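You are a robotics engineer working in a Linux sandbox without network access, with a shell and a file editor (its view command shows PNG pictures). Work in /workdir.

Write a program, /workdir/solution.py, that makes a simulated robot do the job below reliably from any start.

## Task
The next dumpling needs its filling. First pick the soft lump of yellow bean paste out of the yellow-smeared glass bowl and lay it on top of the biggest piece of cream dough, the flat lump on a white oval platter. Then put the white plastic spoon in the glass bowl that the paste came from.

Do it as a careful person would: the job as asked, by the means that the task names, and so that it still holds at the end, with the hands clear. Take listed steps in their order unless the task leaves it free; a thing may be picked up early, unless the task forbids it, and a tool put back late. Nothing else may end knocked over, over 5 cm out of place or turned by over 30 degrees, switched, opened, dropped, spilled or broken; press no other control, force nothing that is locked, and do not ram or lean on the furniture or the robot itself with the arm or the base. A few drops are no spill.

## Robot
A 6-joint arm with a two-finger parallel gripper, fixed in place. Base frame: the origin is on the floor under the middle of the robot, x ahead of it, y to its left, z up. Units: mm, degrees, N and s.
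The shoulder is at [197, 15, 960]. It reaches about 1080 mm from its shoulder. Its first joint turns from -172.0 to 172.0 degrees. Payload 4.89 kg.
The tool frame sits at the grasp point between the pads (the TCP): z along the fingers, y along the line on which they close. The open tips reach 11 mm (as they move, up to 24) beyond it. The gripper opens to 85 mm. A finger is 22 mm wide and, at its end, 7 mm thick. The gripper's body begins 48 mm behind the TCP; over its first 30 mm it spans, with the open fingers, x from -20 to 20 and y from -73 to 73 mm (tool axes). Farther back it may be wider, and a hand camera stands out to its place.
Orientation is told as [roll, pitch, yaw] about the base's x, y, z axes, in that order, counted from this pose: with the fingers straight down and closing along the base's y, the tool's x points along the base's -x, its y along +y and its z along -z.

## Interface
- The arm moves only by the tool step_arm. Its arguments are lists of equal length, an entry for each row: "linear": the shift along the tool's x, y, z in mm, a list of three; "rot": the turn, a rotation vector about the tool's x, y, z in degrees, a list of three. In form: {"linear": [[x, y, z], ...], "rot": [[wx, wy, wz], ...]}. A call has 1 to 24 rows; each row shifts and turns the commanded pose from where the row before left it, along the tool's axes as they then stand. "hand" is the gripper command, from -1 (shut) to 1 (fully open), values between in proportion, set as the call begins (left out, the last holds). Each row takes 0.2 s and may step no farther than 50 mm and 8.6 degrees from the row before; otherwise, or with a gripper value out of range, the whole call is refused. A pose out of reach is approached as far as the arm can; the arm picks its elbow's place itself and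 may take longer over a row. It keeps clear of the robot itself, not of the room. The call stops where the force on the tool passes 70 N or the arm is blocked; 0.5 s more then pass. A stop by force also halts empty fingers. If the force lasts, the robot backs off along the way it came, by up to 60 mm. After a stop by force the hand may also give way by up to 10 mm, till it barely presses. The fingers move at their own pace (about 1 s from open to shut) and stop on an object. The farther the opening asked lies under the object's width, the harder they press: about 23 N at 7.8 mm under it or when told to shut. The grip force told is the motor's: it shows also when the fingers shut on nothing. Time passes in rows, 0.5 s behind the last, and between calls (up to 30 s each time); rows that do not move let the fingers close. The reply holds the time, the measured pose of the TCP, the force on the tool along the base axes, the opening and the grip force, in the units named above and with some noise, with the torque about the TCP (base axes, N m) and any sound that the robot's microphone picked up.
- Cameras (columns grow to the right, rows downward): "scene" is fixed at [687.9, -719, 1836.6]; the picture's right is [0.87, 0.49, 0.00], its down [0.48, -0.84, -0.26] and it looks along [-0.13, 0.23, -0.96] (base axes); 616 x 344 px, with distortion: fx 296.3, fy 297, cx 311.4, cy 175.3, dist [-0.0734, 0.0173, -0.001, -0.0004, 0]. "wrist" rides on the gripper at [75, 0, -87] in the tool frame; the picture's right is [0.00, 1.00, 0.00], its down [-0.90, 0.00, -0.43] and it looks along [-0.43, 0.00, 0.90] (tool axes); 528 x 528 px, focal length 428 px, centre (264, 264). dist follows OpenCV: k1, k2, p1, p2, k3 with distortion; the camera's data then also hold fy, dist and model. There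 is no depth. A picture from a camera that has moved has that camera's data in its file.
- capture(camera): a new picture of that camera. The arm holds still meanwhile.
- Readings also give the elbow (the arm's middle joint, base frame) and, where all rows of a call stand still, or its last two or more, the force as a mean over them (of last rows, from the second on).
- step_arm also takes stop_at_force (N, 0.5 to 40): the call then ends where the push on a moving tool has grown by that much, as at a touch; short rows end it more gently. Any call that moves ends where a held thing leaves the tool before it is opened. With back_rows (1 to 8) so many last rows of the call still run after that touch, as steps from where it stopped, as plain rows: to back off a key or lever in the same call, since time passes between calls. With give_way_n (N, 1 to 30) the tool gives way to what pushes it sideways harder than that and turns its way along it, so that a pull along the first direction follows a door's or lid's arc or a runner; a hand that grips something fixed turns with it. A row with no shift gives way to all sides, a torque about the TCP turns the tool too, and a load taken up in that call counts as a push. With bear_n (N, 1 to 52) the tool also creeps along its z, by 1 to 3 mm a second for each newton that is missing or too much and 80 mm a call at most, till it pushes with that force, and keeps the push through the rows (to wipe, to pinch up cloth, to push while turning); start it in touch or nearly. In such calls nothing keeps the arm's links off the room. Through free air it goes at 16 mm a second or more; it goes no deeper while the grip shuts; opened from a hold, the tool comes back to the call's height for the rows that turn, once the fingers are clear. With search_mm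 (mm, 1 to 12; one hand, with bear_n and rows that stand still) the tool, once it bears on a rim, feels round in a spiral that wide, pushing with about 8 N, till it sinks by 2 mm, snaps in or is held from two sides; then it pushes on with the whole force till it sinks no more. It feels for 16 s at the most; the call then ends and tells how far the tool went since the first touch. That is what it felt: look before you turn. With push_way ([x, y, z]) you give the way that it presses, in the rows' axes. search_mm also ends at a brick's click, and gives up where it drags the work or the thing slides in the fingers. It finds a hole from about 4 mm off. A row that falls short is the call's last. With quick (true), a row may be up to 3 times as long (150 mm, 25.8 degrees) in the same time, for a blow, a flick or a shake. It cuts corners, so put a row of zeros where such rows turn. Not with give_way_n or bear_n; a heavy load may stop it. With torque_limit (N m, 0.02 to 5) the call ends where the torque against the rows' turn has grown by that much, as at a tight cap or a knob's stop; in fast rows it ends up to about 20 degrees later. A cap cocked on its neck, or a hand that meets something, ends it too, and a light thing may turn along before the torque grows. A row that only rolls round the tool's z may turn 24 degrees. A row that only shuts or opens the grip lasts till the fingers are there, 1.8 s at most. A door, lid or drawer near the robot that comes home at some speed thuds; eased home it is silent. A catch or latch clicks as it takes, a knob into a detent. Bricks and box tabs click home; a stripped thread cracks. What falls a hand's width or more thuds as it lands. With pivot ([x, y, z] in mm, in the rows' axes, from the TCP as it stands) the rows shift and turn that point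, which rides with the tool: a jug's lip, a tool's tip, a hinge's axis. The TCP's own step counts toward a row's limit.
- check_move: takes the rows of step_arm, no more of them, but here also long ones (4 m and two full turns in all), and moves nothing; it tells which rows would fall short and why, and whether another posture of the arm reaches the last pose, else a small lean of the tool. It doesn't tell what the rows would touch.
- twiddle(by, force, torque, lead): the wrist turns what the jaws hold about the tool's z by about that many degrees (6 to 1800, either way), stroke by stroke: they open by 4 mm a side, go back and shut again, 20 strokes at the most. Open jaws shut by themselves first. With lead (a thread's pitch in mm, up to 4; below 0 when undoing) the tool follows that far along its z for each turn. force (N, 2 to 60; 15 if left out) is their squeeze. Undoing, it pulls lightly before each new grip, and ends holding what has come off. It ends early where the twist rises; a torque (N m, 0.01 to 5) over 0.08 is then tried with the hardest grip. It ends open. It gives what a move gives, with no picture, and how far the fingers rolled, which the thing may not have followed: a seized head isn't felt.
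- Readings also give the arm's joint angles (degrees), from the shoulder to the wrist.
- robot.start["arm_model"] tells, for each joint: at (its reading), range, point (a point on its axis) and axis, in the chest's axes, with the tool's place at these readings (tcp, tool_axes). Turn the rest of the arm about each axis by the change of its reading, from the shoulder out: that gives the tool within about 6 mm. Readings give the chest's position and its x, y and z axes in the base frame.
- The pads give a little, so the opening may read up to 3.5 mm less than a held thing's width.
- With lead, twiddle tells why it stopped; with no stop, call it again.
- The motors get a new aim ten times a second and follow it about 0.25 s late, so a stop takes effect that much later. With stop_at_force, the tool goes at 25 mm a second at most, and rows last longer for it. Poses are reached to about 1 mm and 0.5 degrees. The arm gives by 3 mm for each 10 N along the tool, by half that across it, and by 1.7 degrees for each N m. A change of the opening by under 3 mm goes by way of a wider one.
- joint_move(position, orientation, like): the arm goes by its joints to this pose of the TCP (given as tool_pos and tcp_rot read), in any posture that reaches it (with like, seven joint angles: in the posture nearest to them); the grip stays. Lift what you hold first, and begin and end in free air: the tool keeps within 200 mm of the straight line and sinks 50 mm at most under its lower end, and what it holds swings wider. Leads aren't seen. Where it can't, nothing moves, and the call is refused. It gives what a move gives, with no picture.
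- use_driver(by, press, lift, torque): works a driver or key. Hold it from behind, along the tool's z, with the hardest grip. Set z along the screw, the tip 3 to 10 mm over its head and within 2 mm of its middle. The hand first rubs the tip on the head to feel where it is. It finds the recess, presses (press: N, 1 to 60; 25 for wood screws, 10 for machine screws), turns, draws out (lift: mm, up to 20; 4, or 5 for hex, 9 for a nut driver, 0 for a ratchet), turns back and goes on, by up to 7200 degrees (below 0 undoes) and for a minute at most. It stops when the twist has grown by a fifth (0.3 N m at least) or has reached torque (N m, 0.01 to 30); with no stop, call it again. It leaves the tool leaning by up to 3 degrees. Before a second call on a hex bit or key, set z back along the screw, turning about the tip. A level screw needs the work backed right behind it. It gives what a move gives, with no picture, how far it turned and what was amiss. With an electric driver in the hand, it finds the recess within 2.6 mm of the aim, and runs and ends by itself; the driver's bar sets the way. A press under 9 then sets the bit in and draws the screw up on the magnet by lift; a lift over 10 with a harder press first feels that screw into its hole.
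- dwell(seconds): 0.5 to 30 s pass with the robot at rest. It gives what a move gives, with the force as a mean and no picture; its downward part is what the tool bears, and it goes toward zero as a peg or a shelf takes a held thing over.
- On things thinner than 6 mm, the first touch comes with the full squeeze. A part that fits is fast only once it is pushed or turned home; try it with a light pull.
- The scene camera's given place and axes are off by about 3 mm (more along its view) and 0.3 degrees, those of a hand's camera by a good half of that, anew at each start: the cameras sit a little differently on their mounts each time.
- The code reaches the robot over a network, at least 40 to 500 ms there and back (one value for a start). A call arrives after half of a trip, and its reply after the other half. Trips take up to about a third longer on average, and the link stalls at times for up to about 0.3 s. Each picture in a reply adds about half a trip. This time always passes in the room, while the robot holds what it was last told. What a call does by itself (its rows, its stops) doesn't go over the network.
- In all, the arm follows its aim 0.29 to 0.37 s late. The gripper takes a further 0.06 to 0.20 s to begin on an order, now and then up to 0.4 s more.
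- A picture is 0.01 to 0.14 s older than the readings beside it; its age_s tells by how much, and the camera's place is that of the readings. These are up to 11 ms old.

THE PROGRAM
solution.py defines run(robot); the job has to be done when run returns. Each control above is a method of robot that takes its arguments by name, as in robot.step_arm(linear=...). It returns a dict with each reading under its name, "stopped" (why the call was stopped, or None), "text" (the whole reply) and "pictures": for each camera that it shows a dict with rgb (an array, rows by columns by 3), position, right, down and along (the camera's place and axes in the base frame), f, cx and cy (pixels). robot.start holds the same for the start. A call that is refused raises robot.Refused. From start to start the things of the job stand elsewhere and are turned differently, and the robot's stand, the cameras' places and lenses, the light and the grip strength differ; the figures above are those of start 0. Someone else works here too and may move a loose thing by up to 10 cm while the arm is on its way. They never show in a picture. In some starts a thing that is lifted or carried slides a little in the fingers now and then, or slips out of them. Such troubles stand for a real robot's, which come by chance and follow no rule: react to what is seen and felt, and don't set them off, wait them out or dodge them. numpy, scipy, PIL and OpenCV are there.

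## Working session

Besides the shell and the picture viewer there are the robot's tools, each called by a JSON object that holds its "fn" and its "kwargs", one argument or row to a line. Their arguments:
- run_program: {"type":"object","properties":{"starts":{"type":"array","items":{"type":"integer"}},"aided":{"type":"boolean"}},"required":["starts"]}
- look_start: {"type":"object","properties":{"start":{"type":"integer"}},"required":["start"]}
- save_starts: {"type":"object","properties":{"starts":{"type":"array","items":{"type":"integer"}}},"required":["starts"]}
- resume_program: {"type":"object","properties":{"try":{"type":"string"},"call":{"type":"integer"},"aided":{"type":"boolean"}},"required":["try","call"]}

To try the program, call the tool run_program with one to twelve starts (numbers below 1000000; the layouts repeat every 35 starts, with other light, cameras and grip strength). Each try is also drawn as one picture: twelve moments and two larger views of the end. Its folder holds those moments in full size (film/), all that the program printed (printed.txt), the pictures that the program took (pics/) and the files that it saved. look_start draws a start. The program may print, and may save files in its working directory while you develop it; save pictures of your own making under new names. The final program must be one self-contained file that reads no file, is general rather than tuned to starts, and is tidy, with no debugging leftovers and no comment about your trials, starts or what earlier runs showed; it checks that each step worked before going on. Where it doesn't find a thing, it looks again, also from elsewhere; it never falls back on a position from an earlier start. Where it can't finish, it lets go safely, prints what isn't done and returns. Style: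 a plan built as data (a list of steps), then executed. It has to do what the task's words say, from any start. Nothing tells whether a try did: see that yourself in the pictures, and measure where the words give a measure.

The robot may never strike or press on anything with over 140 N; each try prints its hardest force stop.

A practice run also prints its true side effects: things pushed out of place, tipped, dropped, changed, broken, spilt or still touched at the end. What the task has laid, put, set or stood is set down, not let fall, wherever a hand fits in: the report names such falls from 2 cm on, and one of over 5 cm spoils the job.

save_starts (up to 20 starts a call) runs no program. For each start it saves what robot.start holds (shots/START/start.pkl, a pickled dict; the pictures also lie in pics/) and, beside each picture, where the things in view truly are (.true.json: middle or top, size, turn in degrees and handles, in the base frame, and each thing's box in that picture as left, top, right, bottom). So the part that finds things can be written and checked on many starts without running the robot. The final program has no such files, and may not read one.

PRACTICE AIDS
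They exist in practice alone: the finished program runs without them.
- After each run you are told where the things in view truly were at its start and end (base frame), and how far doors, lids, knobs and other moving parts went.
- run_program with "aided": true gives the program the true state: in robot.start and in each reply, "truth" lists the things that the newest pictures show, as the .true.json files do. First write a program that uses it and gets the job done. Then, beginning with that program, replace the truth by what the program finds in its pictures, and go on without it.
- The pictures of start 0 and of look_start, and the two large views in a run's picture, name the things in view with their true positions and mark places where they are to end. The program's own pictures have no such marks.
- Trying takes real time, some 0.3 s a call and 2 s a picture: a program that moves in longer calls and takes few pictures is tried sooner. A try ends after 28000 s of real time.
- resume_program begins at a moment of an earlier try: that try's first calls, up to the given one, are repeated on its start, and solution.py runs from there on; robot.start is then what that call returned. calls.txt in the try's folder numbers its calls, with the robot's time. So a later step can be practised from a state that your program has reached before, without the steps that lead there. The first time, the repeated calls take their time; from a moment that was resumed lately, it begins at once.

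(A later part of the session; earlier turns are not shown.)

```bash
cd /workdir; cat dev/p4_job.py
```

```text
# ---------------------------------------------------------------- the job

HIGH_LOOK, LOW_LOOK = 300.0, 175.0      # from the hand camera to what it looks at
FREE_HEIGHT = 120.0                     # of the fingertips, when the empty hand travels
LAST_STRETCH = 12 * UP                  # every grip and release ends straight down
MARGIN = 12.0                           # wished for between the hand and the dishes
PINCH_ROOM = 11.0                       # by which the open fingers are wider than the lump
TIP_GAP = 1.2                           # under the fingertips as they pinch
DOUGH_GAP = 1.8                         # under them as they let go, since a touch marks dough
ROOMY = 150.0                           # from the bowl's middle, where any pinch has room
DOUGH_SPREAD = 65.0                     # from the big piece's middle, past the small ones
SPOON_REST_TILT = 13.0
DRAG = 65.0                             # by which a hemmed-in spoon is drawn into the open

Option = namedtuple("Option", "cost pose entry opening closed pull", defaults=[None, 0 * UP])


class Job:
    """What is known of the room, and the steps of the job."""

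    def __init__(self, robot):
        self.robot, self.arm = robot, Arm(robot)
        self.attempt = 0                # how often the step at hand has failed
        self.counter, self.counter_felt = USUAL_COUNTER, False
        self.height_correction = 0.0
        self.stone = {}
        self.scene_correction = np.zeros(3)
        self.places = {}
        self.platter_rim = self.other_dishes = np.empty((0, 3))
        self.held = None                # the thing in the hand,
        self.taken = None               # the option by which it was gripped
        self.grip = None                # and where it is in the tool frame
        self.failed = []                # poses at which a grip or a release did not work
        self.squeeze = 0.897            # opening on the paste, as a share of its width

    # ---- looking

    def view_of(self, camera, picture=None):
        picture = picture or self.robot.capture(camera=camera)["pictures"][camera]
        if camera not in self.stone:
            self.stone[camera] = stone_colour(picture["rgb"])
        if camera == "scene":
            return View(picture, self.stone[camera], self.scene_correction)
        view = View(picture, self.stone[camera])
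        for side in (1, -1):
            view.hide(to_world(self.arm.pose, finger_points(self.arm.opening) * [1, side, 1]))
        return view

    def look_pose(self, target, distance, side=0.0):
        past_lump = 22 if self.held is PASTE else 0
        seen_at = CAMERA_AT + [past_lump, side, 0] + distance * SIGHT
        for tilt in range(-5, 46, 3):
            pose = Pose(np.zeros(3), self.arm.outward(target), tilt)
            pose = shifted(pose, target - to_world(pose, seen_at))
            if self.arm.reaches(pose):
                return pose
        return None

    def look(self, target, distance=HIGH_LOOK, side=0.0):
        pose = self.look_pose(target, distance, side)
        if pose is None:
            raise Setback("the place to look at is out of reach")
        self.arm.travel(pose, 25.0 if self.held else 40.0)
        view = self.view_of("wrist")
        if self.held is PASTE:
            half = self.arm.opening / 2
            view.hide(to_world(self.arm.pose, list(product((-22, 22), (-half, half), (12, 28)))))
        return view

    def expected(self, thing):
        """Where the thing was last seen; failing that, at the dough or amid the fixed picture."""
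        picture = self.robot.start["pictures"]["scene"]
        middle = level_crossing(np.array(picture["position"]), np.array(picture["along"]),
                                self.counter)
        return at_height(self.places.get(thing, self.places.get(DOUGH, middle)),
                         self.counter + thing.height)

    def spot(self, thing, view, near, radius):
        """Look for the thing in this view and note its place."""
        found = thing.find(view, near, radius)
        if found:
            self.places[thing] = found.at
        return found

    def spot_in_scene(self, thing, scene):
        return self.spot(thing, scene, self.expected(thing), thing.range)

    def spot_by_hand(self, thing, near, radius):
        if not self.look_pose(near, HIGH_LOOK):
            return None
        self.rise(FREE_HEIGHT)
        return self.spot(thing, self.look(near), near, radius)

    def search(self, thing):
        """Look for a missing thing from all round, and wherever the fixed camera hints at it."""
        middle = self.expected(thing)
        for shift in [0 * UP, *(160 * direction(np.arange(0, 360, 60)))]:
            if self.spot_by_hand(thing, middle + shift, 150):
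                return
            hint = thing.find(self.view_of("scene"), middle, thing.range)
            if hint and self.spot_by_hand(thing, at_height(hint.at, middle[2]), 60):
                return
        raise Setback(f"the {thing.name} is not to be seen")

    def locate(self, thing, distance=HIGH_LOOK):
        """Bring the thing into the middle of the hand camera's view; returns it and the view."""
        if thing not in self.places:
            self.search(thing)
        for side in (0, 0, 30, -30):
            aim = self.places[thing]
            view = self.look(aim, distance, side)
            found = self.spot(thing, view, aim, 120)
            if found and apart(found.at, aim) < 30:
                return found, view
            if not found:
                self.search(thing)
                distance = HIGH_LOOK
        raise Setback(f"the {thing.name} cannot be seen clearly")

    def look_past_glass(self, target, side):
        """Look from beside the target, on the side away from the bowl."""
        across = direction(self.arm.outward(target) + 90)
        return self.look(target, side=np.copysign(side, (self.expected(BOWL) - target) @ across))

    def second_look(self, view, target):
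        """Note the bowl if this view has it, then look from beside."""
        self.spot(BOWL, view, at_height(target, self.counter + BOWL_HEIGHT), 190)
        return self.look_past_glass(target, 70)

    def lies_at(self, thing, support, height, leeway):
        """Whether the thing, taken to be at this height, lies at the middle of its support."""
        self.rise(FREE_HEIGHT)
        found, view = self.locate(thing)
        middle = self.expected(support)
        if apart(found.at, middle) > 150:
            return False
        under = self.spot(support, view, middle, 120) or self.locate(support)[0]
        if apart(under.at, middle) < 15:    # not moved, and it was seen better while bare
            self.places[support] = middle
        resting = level_crossing(view.eye, found.at - view.eye, self.counter + height)
        return apart(resting, self.places[support]) < leeway

    # ---- choosing and making moves

    def dishes(self):
        bowl = [bowl_wall(self.expected(BOWL))] if BOWL in self.places else []
        return cKDTree(np.concatenate([self.other_dishes, *bowl]))

    def choose(self, options, dearest=np.inf):
        """The cheapest option in reach, counting want of room and likeness to failed ones."""
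        dishes = self.dishes()
        best, least = None, dearest
        for option in sorted(options, key=lambda option: option.cost):
            pose = option.pose
            if option.cost >= least:
                break
            way = [pose, shifted(pose, option.pull)]
            way += [backed(shifted(pose, LAST_STRETCH), back) for back in (0, 20, 40, 70)]
            if not all(map(self.arm.reaches, way + self.arm.line_to(option.entry, 40))):
                continue
            hand = hand_points(option.opening)
            room = dishes.query(np.concatenate([to_world(stop, hand) for stop in way]),
                                distance_upper_bound=MARGIN)[0].min()
            repeats = sum(alike(pose, failed) for failed in self.failed)
            cost = option.cost + 8 * max(MARGIN - room, 0) + 40 * repeats
            if room > 3 and cost < least:
                best, least = option, cost
        if best is None:
            raise Setback("there is no way to get the hand there")
        return best

    def raised(self, pose, height):
        """The pose drawn back along the fingers till their tips are so high over the counter."""
        lack = self.counter + height - tips_height(pose, self.arm.opening)
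        return backed(pose, max(lack, 0) / np.cos(np.radians(pose.tilt)))

    def rise(self, height, step=20.0):
        goal = self.arm.drawn_in(self.raised(self.arm.aim, height))
        if np.linalg.norm(goal.at - self.arm.aim.at) > 2:
            self.arm.move(goal, step)

    def pick_option(self, cost, pose, opening, closed=None):
        entry = self.raised(shifted(pose, LAST_STRETCH), FREE_HEIGHT)
        return Option(cost, pose, entry, opening, closed)

    def hover(self, option):
        """Come down along the fingers to a little short of a grip, and look from there."""
        self.arm.set_opening(option.opening)
        self.arm.move(option.entry)
        if self.arm.feel(backed(shifted(option.pose, LAST_STRETCH), 50), 4.0, 5.0):
            self.failed.append(option.pose)
            raise Setback("something is in the hand's way")
        return self.view_of("wrist")

    def lower(self, pose, force, overshoot):
        """Go on to the pose and past it until a touch; returns how far above it that came."""
        touched = (self.arm.feel(shifted(pose, LAST_STRETCH), force + 1, 5.0)
                   or self.arm.feel(shifted(pose, -overshoot * UP), force, 2.0))
        return self.arm.pose.at[2] - pose.at[2] if touched else None

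    def release(self, opening):
        self.arm.set_opening(opening)
        if self.held is PASTE:          # slowly, lest a clinging lump be flung aside
            self.arm.move(backed(self.arm.aim, 30), 1.4)
        self.held = None
        self.rise(FREE_HEIGHT, 15.0)

    def put_back(self):
        """Set down what is in the hand where it was taken."""
        self.arm.travel(self.taken.entry, 25.0)
        self.arm.feel(self.taken.pose, 1.5)
        self.release(self.taken.opening)

    def lost(self, resume):
        thing, self.held = self.held, None
        self.places[thing] = at_height(self.arm.pose.at, self.counter + thing.height)
        return Setback(f"the {thing.name} is not in the hand", resume)

    # ---- the steps: the room

    def survey(self):
        """Measure the counter's height and take everything's place from the fixed camera."""
        picture = self.robot.start["pictures"]["scene"]
        scene = self.view_of("scene", picture)
        if not self.spot_in_scene(PASTE, scene):
            self.spot_in_scene(DOUGH, scene)
            self.search(PASTE)
        middle = at_height(self.expected(PASTE), self.counter)
        views = [self.look(middle, HIGH_LOOK + 30 * (1 + self.attempt), side) for side in (40, -40)]
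        self.counter = counter_height(views, middle)
        self.places[PASTE] = self.expected(PASTE)
        rough = self.spot_in_scene(PASTE, scene)
        exact = rough and find_lump(views[1], rough.at, 20)
        if exact:
            self.scene_correction = exact.at - rough.at
            scene = self.view_of("scene", picture)
        for thing in (PASTE, DOUGH, BOWL, SPOON):
            self.spot_in_scene(thing, scene)
        rims = find_rims(scene, at_height(middle, self.counter + BOWL_HEIGHT), 450)
        bowls = [bowl_wall(at) for at, _ in rims if apart(at, self.expected(BOWL)) > 30]
        platter = at_height(self.expected(DOUGH), self.counter + PLATTER_HEIGHT)
        self.platter_rim = find_platter_rim(scene, platter)
        self.other_dishes = np.concatenate([self.platter_rim, *bowls])

    def correct_heights(self, by):
        """The first touch tells by how much the hand camera misjudges heights."""
        self.counter, self.counter_felt, self.height_correction = self.counter + by, True, by
        self.places = {thing: at + by * UP for thing, at in self.places.items()}

    # ---- the steps: the paste

    def way_out(self, lump):
        """A short shift away from the bowl, to where an upright pinch has room and is in reach."""
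        axis, dishes = long_axis(lump.outline), self.dishes()
        opening = breadth(lump.outline, axis) + PINCH_ROOM
        upright = backed(Pose(lump.at, axis, 0), tip_reach(opening) - LUMP_MIDDLE)
        hand = to_world(upright, hand_points(opening))
        aloft = Pose(upright.at + FREE_HEIGHT * UP, self.arm.outward(lump.at), 0)

        def merit(shift):
            room = dishes.query(hand + shift, distance_upper_bound=2 * MARGIN)[0].min()
            spare = self.arm.posture(shifted(aloft, shift))[0]
            return min(room, 2 * MARGIN) + 0.3 * min(spare, 0) - 0.1 * np.linalg.norm(shift)

        ways = heading_of(lump.at - self.expected(BOWL)) + np.arange(-75, 76, 15)
        return max((length * way for length in range(20, 91, 5) for way in direction(ways)),
                   key=merit)

    def perch(self, at):
        """The height of the lump's underside if it lies or leans on dough."""
        ground = self.counter + max(platter_ground(self.platter_rim, at)[0], PLATTER_INSIDE[-1, 1])
        underside = at[2] + self.height_correction - LUMP_MIDDLE
        if underside > ground + 4 and apart(at, self.expected(DOUGH)) < DOUGH_SPREAD:
            return min(underside, self.counter + DOUGH_TOP)
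        return None

    def underfoot(self, view, at):
        """The ground's slope at the lump, things round it, and the cost of a fingertip on each.
        Dough that is pressed sticks to the finger."""
        dough, perch = self.expected(DOUGH), self.perch(at)
        points = np.concatenate([find_clutter(view, at), dough + 20 * direction(range(0, 360, 2))])
        tolls = np.where(np.hypot(*(points - dough).T[:2]) < DOUGH_SPREAD, 3.0, 0.2)
        if perch:
            return 0 * UP, points, tolls * ((self.counter + DOUGH_TOP - perch) / DOUGH_TOP) ** 2
        return platter_ground(self.platter_rim, at)[1], points, tolls

    def pinches(self, lump, view, may_drag):
        """Ways to pinch the lump, best square to the ground and across it. Beside the bowl, an
        awkward one serves only to draw the lump into the open, for which a light hold will do."""
        axis, bowl = long_axis(lump.outline), self.expected(BOWL)
        cramped = may_drag and 55 < apart(lump.at, bowl) < ROOMY
        by_dough = apart(lump.at, self.expected(DOUGH)) < DOUGH_SPREAD + 35
        way_out = self.way_out(lump) + 1.5 * UP
        slope, clutter, tolls = self.underfoot(view, lump.at)
        side_seen = LUMP_SIDE * (lump.at - view.eye) / (view.eye[2] - lump.at[2])
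        for quarter, skew, tilt, slide in product(range(4), range(-20, 21, 10), range(-30, 31, 5),
                                                  range(-9, 10, 3) if by_dough else [0]):
            square, end_on = axis + 90 * quarter, quarter % 2
            heading, drag = square + skew, cramped and (end_on or abs(tilt) > 15)
            lean = tilt - np.degrees(np.arctan(slope @ direction(heading)))
            opening = breadth(lump.outline, heading) + PINCH_ROOM
            between_pads = lump.outline[np.abs((lump.outline - lump.at) @ direction(square)) < 10]
            width = breadth(between_pads, square) - abs(side_seen @ direction(square + 90))
            closed = width * (self.squeeze - 0.14 * (end_on and not drag))
            tips = lump.at + (np.clip(0.3 * tilt, -6, 6) + slide) * direction(heading)
            pose = backed(Pose(tips, heading, tilt), tip_reach(closed))
            pose = shifted(pose, (lump.at[2] - LUMP_MIDDLE - tips_height(pose, closed)) * UP)
            sight = to_world(backed(pose, 60), CAMERA_AT) - lump.at
            through_glass = (apart(lump.at + sight * BOWL_HEIGHT / sight[2], bowl) - 15
                             < BOWL_RADIUS < apart(lump.at, bowl))
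            gaps = np.abs(to_tool(Pose(tips, heading, 0), clutter))[:, :2] - [11, opening / 2 + 7.5]
            cost = (25 * end_on + 0.6 * abs(skew) + abs(lean) + 2 * abs(slide) + 30 * through_glass
                    + tolls @ np.clip(1 - gaps.max(1) / 6, 0, 1) ** 2
                    + 4 * opening * abs(slope @ direction(heading + 90))
                    + 0.03 * abs(wrap(heading - self.arm.outward(lump.at))))
            yield self.pick_option(cost, pose, opening, closed)._replace(pull=way_out * drag)

    def floor_beside(self, at, pose):
        """The height of what the lump lies on: felt with the fingertips, unless it is dough."""
        if self.perch(at):
            self.arm.move(shifted(pose, LAST_STRETCH), 5.0)
            return self.perch(at) - TIP_GAP
        touch = self.lower(pose, 2.5, 15)
        if touch is None or touch > 11:
            self.failed.append(pose)
            raise Setback("the fingertips did not come down beside the paste")
        floor = tips_height(self.arm.pose, self.arm.opening)
        if not self.counter_felt:
            self.correct_heights(floor - max(at[2] - LUMP_MIDDLE - 1.5, self.counter))
        return floor

    def pinch(self, may_drag):
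        self.rise(FREE_HEIGHT)
        lump, view = self.locate(PASTE)
        other_view = self.second_look(view, lump.at)
        other = find_lump(other_view, lump.at, 25)
        if not other:
            raise Setback("the paste is no longer where it was")
        at, miss = crossing([view.eye, other_view.eye], [lump.at, other.at])
        if miss > 5 or not -12 < at[2] - self.counter < 45:
            raise Setback("the two views of the paste disagree")
        self.places[PASTE] = at

        option = self.choose(self.pinches(Patch(at, lump.outline), view, may_drag))
        lump = find_lump(self.hover(option), at, 10)
        if not lump:
            raise Setback("the paste is no longer where it was")
        correction = np.clip(lump.at - at, -4, 4)       # the bowl's rim may cut off part of it
        floor = self.floor_beside(at, shifted(option.pose, correction))
        lift = floor + TIP_GAP - tips_height(self.arm.aim, option.closed)
        self.arm.move(shifted(self.arm.aim, lift * UP), 3.0)
        self.arm.close_softly(option.opening - PINCH_ROOM, option.closed)
        self.held, self.taken = PASTE, option._replace(pose=self.arm.aim)
        self.grip = to_tool(self.arm.pose, at_height(at + correction, floor + LUMP_MIDDLE))

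    def grip_paste(self):
        for may_drag in (True, True, False):
            self.pinch(may_drag)
            if not self.taken.pull.any():
                return
            self.arm.feel(shifted(self.arm.aim, self.taken.pull), 4.0, 5.0)
            self.places[PASTE] = at_height(self.arm.pose.at, self.counter + LUMP_MIDDLE)
            self.release(self.taken.opening)

    def check_paste_held(self):
        """Note where the lump is in the hand; if it keeps slipping, pinches become firmer."""
        view, pose = self.view_of("wrist"), self.arm.pose
        lump = find_lump(view, to_world(pose, self.grip), 18)
        if lump:
            self.grip = to_tool(pose, lump.at)
            return
        if self.attempt:
            self.squeeze = max(self.squeeze - 0.04, 0.78)
        if self.attempt > 1:
            self.failed.append(self.taken.pose)
        if shows_paste(view, to_world(pose, [0, 0, tip_reach(self.arm.opening)])):
            self.put_back()
            raise Setback("the paste hung loosely from the fingertips", "grip paste")
        raise self.lost("check paste")

    def lay_paste(self):
        """Carry the lump low and let it go just over the dough. The fingers open along the dough,
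        so that the lump stays on it if it clings to one and rolls over."""
        self.rise(BOWL_HEIGHT + 14, 10.0)
        self.check_paste_held()
        dough, _ = self.locate(DOUGH, LOW_LOOK)
        lengthwise, options = direction(long_axis(dough.outline)), []
        for turn in range(-180, 180, 10):
            pose = Pose(np.zeros(3), self.arm.pose.heading + turn, self.taken.pose.tilt)
            lift = self.counter + DOUGH_TOP + DOUGH_GAP - tips_height(pose, self.arm.opening)
            pose = shifted(pose, at_height(dough.at - to_world(pose, self.grip), lift))
            cost = 30 * abs(direction(pose.heading) @ lengthwise) + 0.08 * abs(turn)
            options.append(Option(cost, pose, shifted(pose, 40 * UP), self.arm.opening + 9))
        option = self.choose(options)
        self.arm.move(option.entry, 15.0)
        self.check_paste_held()
        pose = shifted(option.pose, at_height(dough.at - to_world(option.pose, self.grip), 0))
        touch = self.lower(pose, 1.5, 0)
        if touch is not None and touch > 12:
            raise Setback("the hand was stopped above the dough")
        self.places[PASTE] = at_height(dough.at, self.counter + DOUGH_TOP + LUMP_MIDDLE)
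        self.release(option.opening)

    def check_paste(self):
        if not self.lies_at(PASTE, DOUGH, DOUGH_TOP + LUMP_MIDDLE, 19):
            raise Setback("the paste does not lie on the dough", "grip paste")

    # ---- the steps: the spoon

    def spoon_grips(self, spoon):
        """Ways to grip the handle: best at the neck, leaning as the hand must at the bowl."""
        bowl = at_height(self.expected(BOWL), self.counter + 115)
        outward = self.arm.outward(bowl)
        needed = next((tilt for tilt in range(14, 27, 2) if self.arm.reaches(
            Pose(bowl + 12 * direction(outward), outward, tilt))), 28)
        for along, opening, flip, lean in product((2, 18, 34, 52), (28, 19), (1, -1),
                                                  range(-20, 21, 2)):
            point = spoon_points(spoon, [[along, 0, 2]])[0]
            pose = Pose(point, spoon.heading + 90 - 90 * flip, flip * spoon.tilt + lean)
            cost = abs(flip * SPOON_REST_TILT + lean - needed) + along + 2 * (28 - opening)
            yield self.pick_option(cost, backed(pose, tip_reach(opening) - 10), opening)

    def hooks(self, spoon):
        """Ways to set the shut, leaning fingertips in the spoon's hollow or behind its handle."""
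        dishes, hand = self.dishes(), hand_points(0)
        for along, way, tilt in product((-42, 55), range(0, 360, 15), (-42, -32, -22, 22, 32, 42)):
            pull = DRAG * direction(way)
            edge = spoon_points(spoon, [[along, 0, -4]])[0] - 8 * direction(way)
            pose = Pose(np.zeros(3), way + 180 * (tilt > 0), tilt)
            pose = shifted(pose, edge - to_world(pose, [np.copysign(11, tilt), 0, tip_reach(0)]))
            finish = to_world(shifted(pose, pull), hand)
            if np.isinf(dishes.query(finish, distance_upper_bound=MARGIN / 2)[0]).all():
                gain = dishes.query(edge + pull + 50 * UP)[0]
                cost = (along > 0) * (20 + 60 * abs(direction(way) @ direction(spoon.heading)))
                option = self.pick_option(cost + 0.3 * abs(tilt) - gain, pose, 0.0)
                yield option._replace(pull=pull)

    def drag_spoon(self, spoon):
        """Drag the spoon away from the dish that keeps the hand from it."""
        option = self.choose(self.hooks(spoon))
        self.hover(option)
        self.lower(option.pose, 2.0, 20)
        self.places[SPOON] = spoon.at + option.pull / 2
        self.arm.move(shifted(self.arm.aim, option.pull), 5.0, bear_n=2.0)
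        self.arm.take_bearings()
        self.rise(FREE_HEIGHT)

    def uncover_spoon(self):
        """Drag the spoon out if it lies under the bowl's overhang."""
        near, bowl = at_height(self.expected(SPOON), self.counter + 5), self.expected(BOWL)
        if apart(near, bowl) < 2 * BOWL_RADIUS:
            view = self.look_past_glass(near, 110)
            view.hide(bowl_wall(bowl))
            spoon = find_spoon(view, near, 100)
            if spoon and apart(spoon.at, bowl) < BOWL_RADIUS + 10:
                self.drag_spoon(spoon)

    def note_spoon_grip(self, spoon):
        self.grip = to_tool(self.arm.pose, spoon_points(spoon, [[0, 0, 0], [50, 0, 0]])) * [1, 0, 1]

    def grip_spoon(self):
        self.rise(FREE_HEIGHT)
        self.uncover_spoon()
        spoon, view = self.locate(SPOON)
        views = [view, self.second_look(view, spoon.at)]
        spoon, score = fit_spoon(views, spoon._replace(tilt=7.0), (3, 3, 10, 2, 10))
        if score < 0.55:
            raise Setback("the two views of the spoon disagree")
        self.places[SPOON] = spoon.at
        self.spot_in_scene(BOWL, self.view_of("scene"))

        try:
            option = self.choose(self.spoon_grips(spoon), dearest=65)
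        except Setback as no_room:
            self.drag_spoon(spoon)
            raise Setback("the spoon lay too near a dish to be gripped") from no_room
        nearer, score = fit_spoon([self.hover(option)], spoon, (3, 3, 2, 2, 2))
        if score < 0.55:
            raise Setback("the spoon is no longer where it was")
        pose = shifted(option.pose, nearer.at - spoon.at)
        touch = self.lower(pose, 2.5, 9)
        if touch is not None and touch > 12:
            self.failed.append(pose)
            raise Setback("the fingertips did not come down beside the handle")
        self.arm.move(backed(self.arm.aim, 1.5))
        self.arm.set_opening(0)
        if not 4 < self.arm.opening < 15:
            self.failed.append(pose)
            self.release(option.opening)
            raise Setback("the fingers did not close on the handle")
        self.held, self.taken = SPOON, option._replace(pose=self.arm.aim)
        self.note_spoon_grip(nearer)

    def check_spoon_held(self):
        if self.arm.opening < 3:
            raise self.lost("grip spoon")

    def lift_spoon(self):
        """Ease the spoon up and away from what its tip rests against, then lift it."""
        self.check_spoon_held()
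        spoon = carried_spoon(self.arm.pose, self.grip)
        self.arm.move(shifted(self.arm.aim, 3 * direction(spoon.heading) + 15 * UP), 6.0)
        self.rise(BOWL_HEIGHT + 30)
        self.check_spoon_held()

    def put_spoon(self):
        """Lower the spoon into the bowl, lying as it will rest, until it touches."""
        self.check_spoon_held()
        self.rise(BOWL_HEIGHT + 30)
        bowl, view = self.locate(BOWL, LOW_LOOK)
        self.check_spoon_held()
        spoon, score = fit_spoon([view], carried_spoon(self.arm.pose, self.grip), (6, 6, 3, 1, 2))
        if score > (0.5 if self.attempt else 0.68):     # against glass, a faint fit misleads
            self.note_spoon_grip(spoon)

        foot, options = at_height(bowl.at, self.counter), []
        for turn, tilt in product(range(-135, 136, 15), range(-30, 43, 2)):
            pose = Pose(np.zeros(3), self.arm.outward(foot) + turn, tilt)
            spoon = carried_spoon(pose, self.grip)
            if -6 < spoon.tilt < 28:
                pose = shifted(pose, foot + resting_place(spoon) - spoon.at)
                cost = abs(spoon.tilt - SPOON_REST_TILT) + 0.5 * abs(tilt) + 0.1 * abs(turn)
                options.append(Option(cost, pose, shifted(pose, 60 * UP), 22.0))
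        option = self.choose(options)
        self.arm.move(option.entry, 15.0)
        touch = self.lower(option.pose, 1.5, 14)
        self.check_spoon_held()
        if touch is None or touch > min(18 + 6 * self.attempt, 32):
            self.failed.append(option.pose)
            self.arm.move(option.entry, 15.0)
            raise Setback("the spoon did not come to rest in the bowl")
        self.places[SPOON] = carried_spoon(self.arm.pose, self.grip).at
        self.release(option.opening)

    def check_spoon(self):
        if not self.lies_at(SPOON, BOWL, BOWL_HEIGHT / 2, 35):
            raise Setback("the spoon does not lie in the bowl", "grip spoon")

    def leave_safely(self):
        self.rise(FREE_HEIGHT)
        if self.held:
            self.put_back()


Step = namedtuple("Step", "name action goal tries")
PLAN = [
    Step("survey", Job.survey, "find the things", 3),
    Step("grip paste", Job.grip_paste, "pinch the bean paste", 8),
    Step("lay paste", Job.lay_paste, "lay it on the biggest piece of dough", 8),
    Step("check paste", Job.check_paste, "see that it lies there", 7),
    Step("grip spoon", Job.grip_spoon, "grip the spoon", 8),
    Step("lift spoon", Job.lift_spoon, "lift it", 8),
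    Step("put spoon", Job.put_spoon, "put it in the paste bowl", 10),
    Step("check spoon", Job.check_spoon, "see that it lies there", 4),
    Step("check again", Job.check_paste, "see that the paste has stayed on the dough", 3),
]


def run(robot):
    job = Job(robot)
    names = [step.name for step in PLAN]
    failures = dict.fromkeys(names, 0)
    index = 0
    while index < len(PLAN):
        step = PLAN[index]
        job.attempt = failures[step.name]
        try:
            step.action(job)
            index += 1
        except Setback as setback:
            print(f"{step.name}: {setback}")
            failures[step.name] += 1
            index = names.index(setback.resume or step.name)
            if failures[step.name] >= step.tries:
                break
    if index == len(PLAN):
        print("Done: the paste lies on the dough and the spoon in the paste bowl.")
        return
    try:
        job.leave_safely()
    except Setback as setback:
        print(f"leaving: {setback}")
    print("Not done: " + "; ".join(step.goal for step in PLAN[index:]))
```

```bash
cd /workdir; cat runs/097_start9/printed.txt | head -40; head -80 runs/097_start9/debug.txt; sed -n 1,75p runs/097_start9/calls.txt | cut -c1-170; cat dev/mont.py; cat dev/crush.py
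```

```text
crush 11.5
lay paste: the bean paste is not in the hand
check paste: the paste does not lie on the dough
pinch 15.5 -> 13.1 (13.7) tilt -0
lay paste: the bean paste is not in the hand
check paste: the bean paste is not to be seen
check paste: the bean paste is not to be seen
check paste: the bean paste is not to be seen
check paste: the bean paste is not to be seen
check paste: the bean paste is not to be seen
check paste: the bean paste is not to be seen
Not done: see that it lies there
      TRUE bean paste lump [741.0, -560.0, 805.0] None None
      TRUE dough lump [748.0, -277.0, 810.0] None None
      TRUE plastic spoon [859.0, -298.0, 823.0] -174.0 14
      TRUE glass paste bowl [658.0, -753.0, 832.0] -56.0 0
       spot ('bean paste', array([ 534. , -488.1,  805.5]), 750, '->', (array([ 745.4, -561. ,  805.5]),))
1 t=4.3 survey/look/travel/move/send 14 {} [688.9, -565.4, 1023.6] [0.1, -0.9, -39.2] w 85.1 0.0 F [-0.2, 0.0, 0.3]  
2 PIC 0 wrist survey/look/view_of
3 t=5.9 survey/look/travel/move/send 4 {} [735.2, -505.2, 1023.9] [0.1, -0.9, -39.2] w 85.1 0.1 F [-0.6, 0.0, 1.2]  
4 PIC 1 wrist survey/look/view_of
       counter_height 798.0
       spot ('bean paste', array([ 745.4, -561. ,  803.5]), 750, '->', (array([ 744.9, -562. ,  803.5]),))
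       find_lump (array([ 744.9, -562. ,  803.5]), 20, '->', (array([ 741.9, -559.5,  803.5]),), array([21. , 36.3]))
       spot ('bean paste', array([ 744.9, -562. ,  803.5]), 750, '->', (array([ 742. , -559. ,  803.5]),))
       spot ('big piece of dough', array([ 533.2, -488.3,  810. ]), 750, '->', (array([ 750.8, -276.8,  810. ]),))
       find_rims [(array([ 659.3, -753.8]), 0.109), (array([ 992.3, -579.8]), 0.0)]
       spot ('paste bowl', array([ 750.8, -276.8,  862. ]), 750, '->', (array([ 659.3, -753.8,  862. ]),))
       fit_spoon (1, (array([ 859.8, -297.9,  815.9]), 6.5, 7.7), 0.86)
       spot ('spoon', array([ 750.8, -276.8,  818. ]), 260, '->', (array([ 859.8, -297.9,  815.9]), 6.5, 7.7))
       find_rims [(array([ 658.4, -754.5]), 0.109), (array([ 992.9, -579. ]), 0.0)]
5 t=12.8 grip_paste/pinch/locate/look/travel/move/send 4 {} [719.5, -539.7, 997.1] [0.1, -0.9, -39.2] w 85.1 0.1 F [0.1, 0.2, 0.4]  
6 PIC 2 wrist grip_paste/pinch/locate/look/view_of
       spot ('bean paste', array([ 742. , -559. ,  803.5]), 120, '->', (array([ 741.8, -559.7,  803.5]),))
       find_rims [(array([ 806.8, -398.7]), -0.0)]
       spot ('paste bowl', array([ 741.8, -559.7,  862. ]), 190, '->', None)
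7 t=14.6 grip_paste/pinch/second_look/look_past_glass/look/travel/move/send 4 {} [764.5, -486.5, 996.6] [0.1, -0.9, -39.2] w 85.1 0.1 F [0.2, 0.7, -0.1]  
8 PIC 3 wrist grip_paste/pinch/second_look/look_past_glass/look/view_of
       find_lump (array([ 741.8, -559.7,  803.5]), 25, '->', (array([ 742.1, -559.4,  803.5]),), array([21.3, 36.4]))
       crossing (array([ 742.2, -560. ,  802.1]), 0.04488884429339719)
       choose (0.3, (array([ 742.2, -560. ,  820.8]), 312.0, 0.0), 32.1, 18.519696537937197, 'counter', 798.0)
9 t=16.8 grip_paste/pinch/hover/set_opening 1 {'hand': -0.25} [764.3, -486.0, 996.6] [0.0, -1.1, -39.2] w 32.4 0.0 F [0.6, 0.2, 0.3]  
10 t=18.5 grip_paste/pinch/hover/move/send 5 {} [743.9, -558.6, 925.6] [0.0, -0.2, -48.1] w 32.4 0.1 F [-0.2, 0.0, -0.6]  
11 t=21.4 grip_paste/pinch/hover/feel/send 11 {'stop_at_force': 4.0} [744.1, -559.3, 884.9] [-0.1, -0.2, -48.1] w 32.4 0.1 F [0.0, 0.9, -0.8]  
12 PIC 4 wrist grip_paste/pinch/hover/view_of
       find_lump (array([ 742.2, -560. ,  802.1]), 10, '->', (array([ 742.2, -560.4,  802.1]),), array([20.8, 36.1]))
13 t=24.8 grip_paste/pinch/floor_beside/lower/feel/send 13 {'stop_at_force': 3.5} [743.8, -560.0, 835.0] [-0.1, -0.2, -48.1] w 32.4 0.0 F [-0.5, 0.0, 0.4]  
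14 t=27.1 grip_paste/pinch/floor_beside/lower/feel/send 16 {'stop_at_force': 2.5} [743.0, -560.9, 823.4] [0.0, -0.2, -48.1] w 32.4 0.6 F [0.0, -0.7, 0.7] stopped in row 9: the force on the tool changed by as much as was asked; the commanded pose now lies on the row's line, as far along as the tool got 
       lower 2.5621195102780803
15 t=28.4 grip_paste/pinch/move/send 3 {} [744.1, -560.8, 825.5] [-0.1, -0.2, -48.1] w 32.4 0.1 F [-0.5, 0.6, 0.9]  
16 t=29.4 grip_paste/pinch/close_softly/close_softly/set_opening 1 {'hand': -0.54} [744.0, -560.8, 825.5] [-0.1, -0.2, -48.1] w 19.5 0.3 F [0.3, -0.2, -0.1]  
17 t=30.5 grip_paste/pinch/close_softly/close_softly/set_opening 1 {'hand': -0.32} [744.1, -560.8, 825.6] [-0.1, -0.2, -48.1] w 28.7 0.1 F [0.1, 0.2, 0.0]  
18 t=31.8 grip_paste/pinch/close_softly/close_softly/set_opening 1 {'hand': -0.58} [744.1, -560.8, 825.6] [-0.1, -0.2, -48.1] w 17.4 0.5 F [0.6, 0.0, 0.3]  
19 t=32.8 grip_paste/pinch/close_softly/close_softly/set_opening 1 {'hand': -0.37} [744.0, -560.6, 825.5] [0.0, -0.2, -48.1] w 26.8 0.0 F [0.0, -0.1, 0.5]  
20 t=34.1 grip_paste/pinch/close_softly/close_softly/set_opening 1 {'hand': -0.63} [744.0, -560.6, 825.6] [0.0, -0.2, -48.1] w 16.0 0.2 F [0.7, -0.8, 0.4]  
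21 t=35.2 grip_paste/pinch/close_softly/close_softly/set_opening 1 {'hand': -0.41} [744.0, -560.6, 825.6] [0.0, -0.2, -48.1] w 25.5 0.0 F [0.2, 0.0, -0.4]  
22 t=36.2 grip_paste/pinch/close_softly/close_softly/set_opening 1 {'hand': -0.67} [744.0, -560.6, 825.7] [0.0, -0.2, -48.1] w 14.3 0.8 F [-0.9, -0.7, -0.5]  
23 t=37.3 grip_paste/pinch/close_softly/close_softly/set_opening 1 {'hand': -0.45} [743.9, -560.4, 825.2] [0.2, 0.2, -48.1] w 23.3 0.0 F [-0.4, -0.7, -0.8]  
24 t=38.5 grip_paste/pinch/close_softly/close_softly/set_opening 1 {'hand': -0.71} [744.0, -560.4, 825.4] [0.2, 0.2, -48.1] w 12.9 1.0 F [-0.6, 0.3, 1.2]  
25 t=39.6 grip_paste/pinch/close_softly/close_softly/set_opening 1 {'hand': -0.46} [744.0, -560.4, 825.4] [0.2, 0.2, -48.1] w 23.2 0.1 F [-1.5, -0.3, -0.3]  
26 t=40.7 grip_paste/pinch/close_softly/close_softly/set_opening 1 {'hand': -0.72} [744.0, -560.4, 825.5] [0.2, 0.2, -48.1] w 11.9 1.0 F [0.8, -0.9, 0.2]  
27 t=41.9 grip_paste/pinch/close_softly/close_softly/set_opening 1 {'hand': -0.47} [744.0, -560.4, 825.5] [0.2, 0.2, -48.1] w 23.0 0.0 F [-0.2, -0.4, 0.1]  
28 t=43.2 grip_paste/pinch/close_softly/close_softly/set_opening 1 {'hand': -0.73} [744.0, -560.4, 825.7] [0.2, 0.2, -48.1] w 11.1 1.1 F [0.8, 0.7, -0.5]  
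29 t=44.2 grip_paste/pinch/close_softly/set_opening 1 {'hand': -0.56} [744.0, -560.4, 825.6] [0.2, 0.2, -48.1] w 18.5 0.1 F [0.6, 0.2, -0.1]  
PRINT crush 11.5
30 t=46.9 lay_paste/rise/move/send 10 {} [744.1, -560.5, 901.7] [0.2, 0.2, -48.1] w 18.5 0.1 F [0.7, 0.4, 0.7]  
31 PIC 5 wrist lay_paste/check_paste_held/view_of
      TRUE bean paste lump [742.0, -558.0, 806.0] None None
       find_lump (array([ 742.3, -560.5,  881.6]), 18, '->', None, None)
PRINT lay paste: the bean paste is not in the hand
32 t=48.7 check_paste/lies_at/rise/move/send 5 {} [745.5, -560.4, 943.6] [0.2, 0.2, -48.1] w 18.5 0.0 F [-0.5, 0.2, 0.1]  
33 t=50.2 check_paste/lies_at/locate/look/travel/move/send 4 {} [722.5, -539.6, 997.7] [-0.3, -0.7, -39.2] w 18.5 0.0 F [-0.5, -0.3, 0.6]  
34 PIC 6 wrist check_paste/lies_at/locate/look/view_of
       spot ('bean paste', array([ 744.1, -560.5,  805.5]), 120, '->', (array([ 741.5, -557.1,  805.5]),))
PRINT check paste: the paste does not lie on the dough
35 t=51.7 grip_paste/pinch/locate/look/travel/move/send 3 {} [720.6, -536.9, 998.5] [-0.3, -0.7, -39.2] w 18.5 0.1 F [0.2, -0.3, 0.5]  
36 PIC 7 wrist grip_paste/pinch/locate/look/view_of
       spot ('bean paste', array([ 741.5, -557.1,  805.5]), 120, '->', (array([ 741.5, -556.9,  805.5]),))
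       find_rims [(array([ 805. , -397.4]), -0.0)]
       spot ('paste bowl', array([ 741.5, -556.9,  864. ]), 190, '->', None)
37 t=53.5 grip_paste/pinch/second_look/look_past_glass/look/travel/move/send 4 {} [763.8, -484.0, 1000.2] [-0.3, -0.7, -39.2] w 18.5 0.1 F [0.2, -0.6, -0.8]  
38 PIC 8 wrist grip_paste/pinch/second_look/look_past_glass/look/view_of
       find_lump (array([ 741.5, -556.9,  805.5]), 25, '->', (array([ 741.8, -556.8,  805.5]),), array([16. , 41.7]))
       crossing (array([ 741.9, -557.3,  804.2]), 0.1461094676702025)
       choose (0.3, (array([ 741.9, -557.3,  823.1]), 312.0, 0.0), 26.5, 13.139916049824455, 'counter', 800.0)
39 t=55.0 grip_paste/pinch/hover/set_opening 1 {'hand': -0.38} [763.7, -484.1, 1000.2] [-0.3, -0.7, -39.2] w 26.3 0.0 F [0.2, 0.4, -0.9]  
40 t=56.7 grip_paste/pinch/hover/move/send 5 {} [741.3, -555.7, 945.0] [-0.3, 0.3, -47.9] w 26.3 0.0 F [-0.6, -0.2, 0.6]  
41 t=60.2 grip_paste/pinch/hover/feel/send 14 {'stop_at_force': 4.0} [742.1, -556.6, 883.7] [-0.3, 0.3, -47.9] w 26.3 0.0 F [0.1, 0.9, -1.3]  
42 PIC 9 wrist grip_paste/pinch/hover/view_of
       find_lump (array([ 741.9, -557.3,  804.2]), 10, '->', (array([ 741.7, -557.6,  804.2]),), array([15.4, 41.7]))
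43 t=63.6 grip_paste/pinch/floor_beside/lower/feel/send 13 {'stop_at_force': 3.5} [742.8, -555.5, 834.6] [-0.3, 0.3, -47.9] w 26.3 0.1 F [0.5, 0.5, 0.1]  
44 t=65.8 grip_paste/pinch/floor_beside/lower/feel/send 16 {'stop_at_force': 2.5} [742.8, -557.0, 824.0] [-0.3, 0.3, -47.9] w 26.3 0.0 F [-0.5, 0.2, -0.3] stopped in row 8: the force on the tool changed by as much as was asked; the commanded pose now lies on the row's line, as far along as the tool got 
1 4.3 s step_arm
2 4.3 s capture
3 5.9 s step_arm
4 6.0 s capture
5 12.8 s step_arm
6 12.8 s capture
7 14.6 s step_arm
8 14.7 s capture
9 16.8 s step_arm
10 18.5 s step_arm
11 21.4 s step_arm
12 21.4 s capture
13 24.8 s step_arm
14 27.1 s step_arm
15 28.4 s step_arm
16 29.4 s step_arm
17 30.5 s step_arm
18 31.8 s step_arm
19 32.8 s step_arm
20 34.1 s step_arm
21 35.2 s step_arm
22 36.2 s step_arm
23 37.3 s step_arm
24 38.5 s step_arm
25 39.6 s step_arm
26 40.7 s step_arm
27 41.9 s step_arm
28 43.2 s step_arm
29 44.2 s step_arm
30 46.9 s step_arm
31 47.0 s capture
32 48.7 s step_arm
33 50.2 s step_arm
34 50.3 s capture
35 51.7 s step_arm
36 51.8 s capture
37 53.5 s step_arm
38 53.6 s capture
39 55.0 s step_arm
40 56.7 s step_arm
41 60.2 s step_arm
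42 60.3 s capture
43 63.6 s step_arm
44 65.8 s step_arm
45 67.0 s step_arm
46 68.3 s step_arm
47 69.5 s step_arm
48 70.8 s step_arm
49 71.9 s step_arm
50 72.9 s step_arm
51 75.6 s step_arm
52 75.7 s capture
53 79.0 s step_arm
54 79.1 s capture
55 80.9 s step_arm
56 81.0 s capture
57 83.0 s step_arm
58 84.4 s step_arm
59 84.5 s capture
60 86.1 s step_arm
61 86.2 s capture
62 87.8 s step_arm
63 87.9 s capture
64 89.2 s step_arm
65 89.3 s capture
66 89.6 s capture
67 93.3 s step_arm
68 93.4 s capture
69 93.9 s capture
70 96.9 s step_arm
71 97.0 s capture
72 97.6 s capture
73 102.9 s step_arm
74 103.0 s capture
75 103.3 s capture
import sys,cv2,numpy as np
def mont(ims,out,cols=3,sz=None,labels=None):
    ims=[i if i.ndim==3 else cv2.cvtColor(i,cv2.COLOR_GRAY2BGR) for i in ims]
    if sz: ims=[cv2.resize(i,(sz,int(sz*i.shape[0]/i.shape[1])),interpolation=cv2.INTER_AREA if sz<i.shape[1] else cv2.INTER_CUBIC) for i in ims]
    H=max(i.shape[0] for i in ims);W=max(i.shape[1] for i in ims)
    rows=(len(ims)+cols-1)//cols
    M=np.zeros((rows*H,cols*W,3),np.uint8)
    for k,i in enumerate(ims):
        M[k//cols*H:k//cols*H+i.shape[0],k%cols*W:k%cols*W+i.shape[1]]=i
        if labels: cv2.putText(M,str(labels[k]),(k%cols*W+4,k//cols*H+16),0,0.55,(0,0,255),2)
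    cv2.imwrite(out,M)
if __name__=='__main__':
    out=sys.argv[1];cols=int(sys.argv[2]);sz=int(sys.argv[3]);fs=sys.argv[4:]
    mont([cv2.imread(f) for f in fs],out,cols,sz or None,[f.split('/')[-1][:-4] for f in fs])

# practice only: the first pinch overshoots
del PLAN[4:]
_cs0=Arm.close_softly; _did=[]
def close_softly(self,width,opening):
    if not _did:
        deep=[14.5,13.0,11.5][int(abs(sum(self.robot.start['tool_pos']))*10)%3]; _did.append(1)
        _cs0(self,width,deep); self.set_opening(opening); print('crush',deep); return
    _cs0(self,width,opening); print('pinch %.1f -> %.1f (%.1f) tilt %.0f'%(width,opening,self.opening,self.pose.tilt))
Arm.close_softly=close_softly
```

```bash
cd /workdir; cat dev/p3_arm.py; cat dev/harness.py
```

```text
# ---------------------------------------------------------------- moving

class Arm:
    """The arm and its gripper, commanded in the base frame."""

    def __init__(self, robot):
        self.robot = robot
        model = robot.start["arm_model"]
        joints, axes = np.array(model["point"]), np.array(model["axis"])
        in_plane = joints - np.outer(joints @ axes[1], axes[1])
        self.base = np.array(robot.start["chest position"]) + joints[0]
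        self.span = np.linalg.norm(in_plane[[3, 4]] - in_plane[[1, 3]], axis=1).sum()
        self.offset = (joints[5] - joints[0]) @ axes[1]
        self.wrist_link = abs((joints[6] - joints[5]) @ axes[5])
        self.hand_length = abs((model["tcp"] - joints[5]) @ axes[6])
        self.reading = robot.start
        self.take_bearings()

    @property
    def pose(self):
        _, pitch, yaw = self.reading["tcp_rot"]
        return Pose(np.array(self.reading["tool_pos"], float), yaw, -pitch)

    @property
    def opening(self):
        return self.reading["grip_width"]

    def take_bearings(self):
        """After a stop the rows count from where the tool is, not from where it was sent."""
        turn = Rotation.from_euler("xyz", self.reading["tcp_rot"], degrees=True)
        self.aim, self.aim_axes = self.pose, turn.as_matrix() @ axes_of(0, 0)

    def outward(self, point):
        return heading_of(point - self.base)

    def posture(self, pose):
        """The arm's length to spare at this pose, and the cosine of the last joint's turn."""
        x, _, z = axes_of(pose.heading, pose.tilt).T
        wrist = pose.at - self.hand_length * z - self.base
        radius = np.hypot(*wrist[:2])
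        if radius < 2 * self.offset:
            return 0.0, -1.0
        across = direction(heading_of(wrist) + np.degrees(np.arccos(self.offset / radius)))
        link = np.cross(across, z) / np.linalg.norm(np.cross(across, z))
        stretch = np.linalg.norm(wrist + self.wrist_link * link - self.offset * across)
        return self.span - 12 - stretch, link @ x

    def reaches(self, pose):
        """Whether the elbow and the last joint stay short of their limits."""
        spare, cosine = self.posture(pose)
        return spare > 0 and cosine > np.cos(np.radians(150))

    def drawn_in(self, pose):
        """The pose, moved toward the base by as much as the arm is too short for it."""
        return shifted(pose, min(self.posture(pose)[0], 0) * direction(self.outward(pose.at)))

    def line_to(self, goal, step):
        """Poses along the straight way, turning so that the wrist does not wind up."""
        ends = [[*p.at, self.outward(p.at) + wrap(p.heading - self.outward(p.at)), p.tilt]
                for p in (self.aim, goal)]
        change = np.subtract(*ends)
        count = int(max(np.linalg.norm(change[:3]) / step, np.linalg.norm(change[3:]) / 7)) + 1
        return [Pose(row[:3], *row[3:]) for row in np.linspace(*ends, count + 1)[1:]]

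    def send(self, goal, step, **options):
        """Go straight to the goal; returns why the arm stopped short, if it did."""
        poses = self.line_to(goal, step) + [goal, goal]
        for first in range(0, len(poses), 24):
            linear, rot = [], []
            for pose in poses[first:first + 24]:
                axes = axes_of(pose.heading, pose.tilt)
                turn = Rotation.from_matrix(self.aim_axes.T @ axes)
                linear.append(((pose.at - self.aim.at) @ self.aim_axes).tolist())
                rot.append(turn.as_rotvec(degrees=True).tolist())
                self.aim, self.aim_axes = pose, axes
            try:
                self.reading = self.robot.step_arm(linear=linear, rot=rot, **options)
            except self.robot.Refused as refusal:
                self.take_bearings()
                raise Setback(f"a move was refused ({refusal})") from refusal
            if self.reading["stopped"]:
                self.take_bearings()
                return self.reading["stopped"]
        miss = np.linalg.norm(self.pose.at - goal.at)
        if miss > 4:
            self.take_bearings()
        if miss > 10:
            raise Setback("the arm fell short of its aim")
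        return None

    def move(self, goal, step=35.0, **options):
        """A move on which nothing is to be met."""
        stopped = self.send(goal, step, **options)
        if stopped:
            raise Setback(f"the arm was stopped ({stopped})")

    def travel(self, goal, step):
        """A move through free air, which starts toward the base if its way is out of reach."""
        if not all(map(self.reaches, self.line_to(goal, step))):
            self.move(shifted(self.aim, -50 * direction(self.outward(self.aim.at))), step)
        self.move(goal, step)

    def feel(self, goal, force, step=3.0):
        """Go on gently until a touch; returns whether there was one."""
        return bool(self.send(goal, step, stop_at_force=force))

    def set_opening(self, opening):
        self.reading = self.robot.step_arm(linear=[[0, 0, 0]], rot=[[0, 0, 0]],
                                           hand=float(np.clip(opening / 42.5 - 1, -1, 1)))

    def close_softly(self, width, opening):
        """Close on something soft by shallow strokes; a deep one would bring a hard squeeze."""
        coarse = np.arange(opening + 0.8, max(width - 1.2, opening + 0.9), 1.8)[::-1]
        first, *further = *coarse, opening + 0.4, opening
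        self.set_opening(first)
        for stroke in further:
            if self.opening > stroke - 0.4:
                self.set_opening(stroke + 11)
                self.set_opening(stroke)




# ---- practice harness (not part of the final program)
import pickle as _pk, time as _tm, sys as _sys, traceback as _tb, builtins as _bi
_dbg=open('debug.txt','w'); _LOG=[]
np.set_printoptions(legacy='1.25',precision=1,suppress=True,linewidth=200)
def _d(*a): _bi.print(*a,file=_dbg,flush=True)
def print(*a): _bi.print(*a); _d('PRINT',*a)
def _stack(): return '/'.join(f.name for f in _tb.extract_stack()[:-2] if f.name in vars(Job) or f.name in vars(Arm))
class _Robot:
    def __init__(s,r): s.r=r; s.start=r.start; s.Refused=r.Refused; s.last=r.start; s.truth={}; s.n=0; s.note(r.start)
    def note(s,r):
        for t in r.get('truth') or []:
            n=t['name']
            if n in('bean paste lump','dough lump','plastic spoon','glass paste bowl'):
                if n not in s.truth or np.linalg.norm(np.subtract(t['centre'],s.truth[n]['centre']))>2: _d('      TRUE',n,t['centre'],t.get('yaw'),t.get('tilt'))
                s.truth[n]=t
    def step_arm(s,**k):
        r=s.r.step_arm(**k); s.last=r; s.n+=1
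        _d(s.n,f"t={r['time_s']}",_stack(),len(k['linear']),{a:round(b,2) for a,b in k.items() if a not in('linear','rot')},r['tool_pos'],r['tcp_rot'],'w',r['grip_width'],r['grip_force'],'F',r['force'],r['stopped'] or '',[l for l in r['text'].split('\n') if 'sound' in l.lower()] or '')
        return r
    def capture(s,camera):
        r=s.r.capture(camera=camera); s.n+=1; _d(s.n,'PIC',len(_LOG),camera,_stack()); s.note(r)
        _LOG.append(dict(tag=_stack().split('/')[0],cam=camera,pic=r['pictures'][camera],truth=dict(s.truth),width=s.last['grip_width'],p=s.last['tool_pos'],rpy=s.last['tcp_rot']))
        return r
def _wrap(f,show):
    def g(*a,**k):
        r=f(*a,**k); _d('      ',f.__name__,show(a,r)); return r
    g.__name__=f.__name__; return g
_at=lambda r: None if r is None else (r.at,)+tuple(round(float(x),1) for x in r[1:] if x is not None and np.ndim(x)==0)
find_lump=_wrap(find_lump,lambda a,r:(a[1],a[2],'->',_at(r),None if r is None else np.array(cv2.minAreaRect(r.outline[:,:2].astype(np.float32))[1])))
fit_spoon=_wrap(fit_spoon,lambda a,r:(len(a[0]),_at(r[0]),round(r[1],2)))
counter_height=_wrap(counter_height,lambda a,r:r)
crossing=_wrap(crossing,lambda a,r:r)
find_rims=_wrap(find_rims,lambda a,r:[(x[:2],round(float(y),3)) for x,y in r])
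Job.spot=_wrap(Job.spot,lambda a,r:(a[1].name,a[3],a[4],'->',_at(r)))
Job.choose=_wrap(Job.choose,lambda a,r:(round(r.cost,1),_at(r.pose),round(r.opening,1),r.closed,'counter',round(a[0].counter,1)))
Job.lower=_wrap(Job.lower,lambda a,r:r)
_run=run
def run(robot):
    try: _run(_Robot(robot))
    finally: _pk.dump(_LOG,open('log.pkl','wb'))
_lc=level_crossing
def level_crossing(e,s,z):
    r=_lc(e,s,z)
    if 'lies_at' in _tb.extract_stack()[-2].name: _d('       resting',r)
    return r
```

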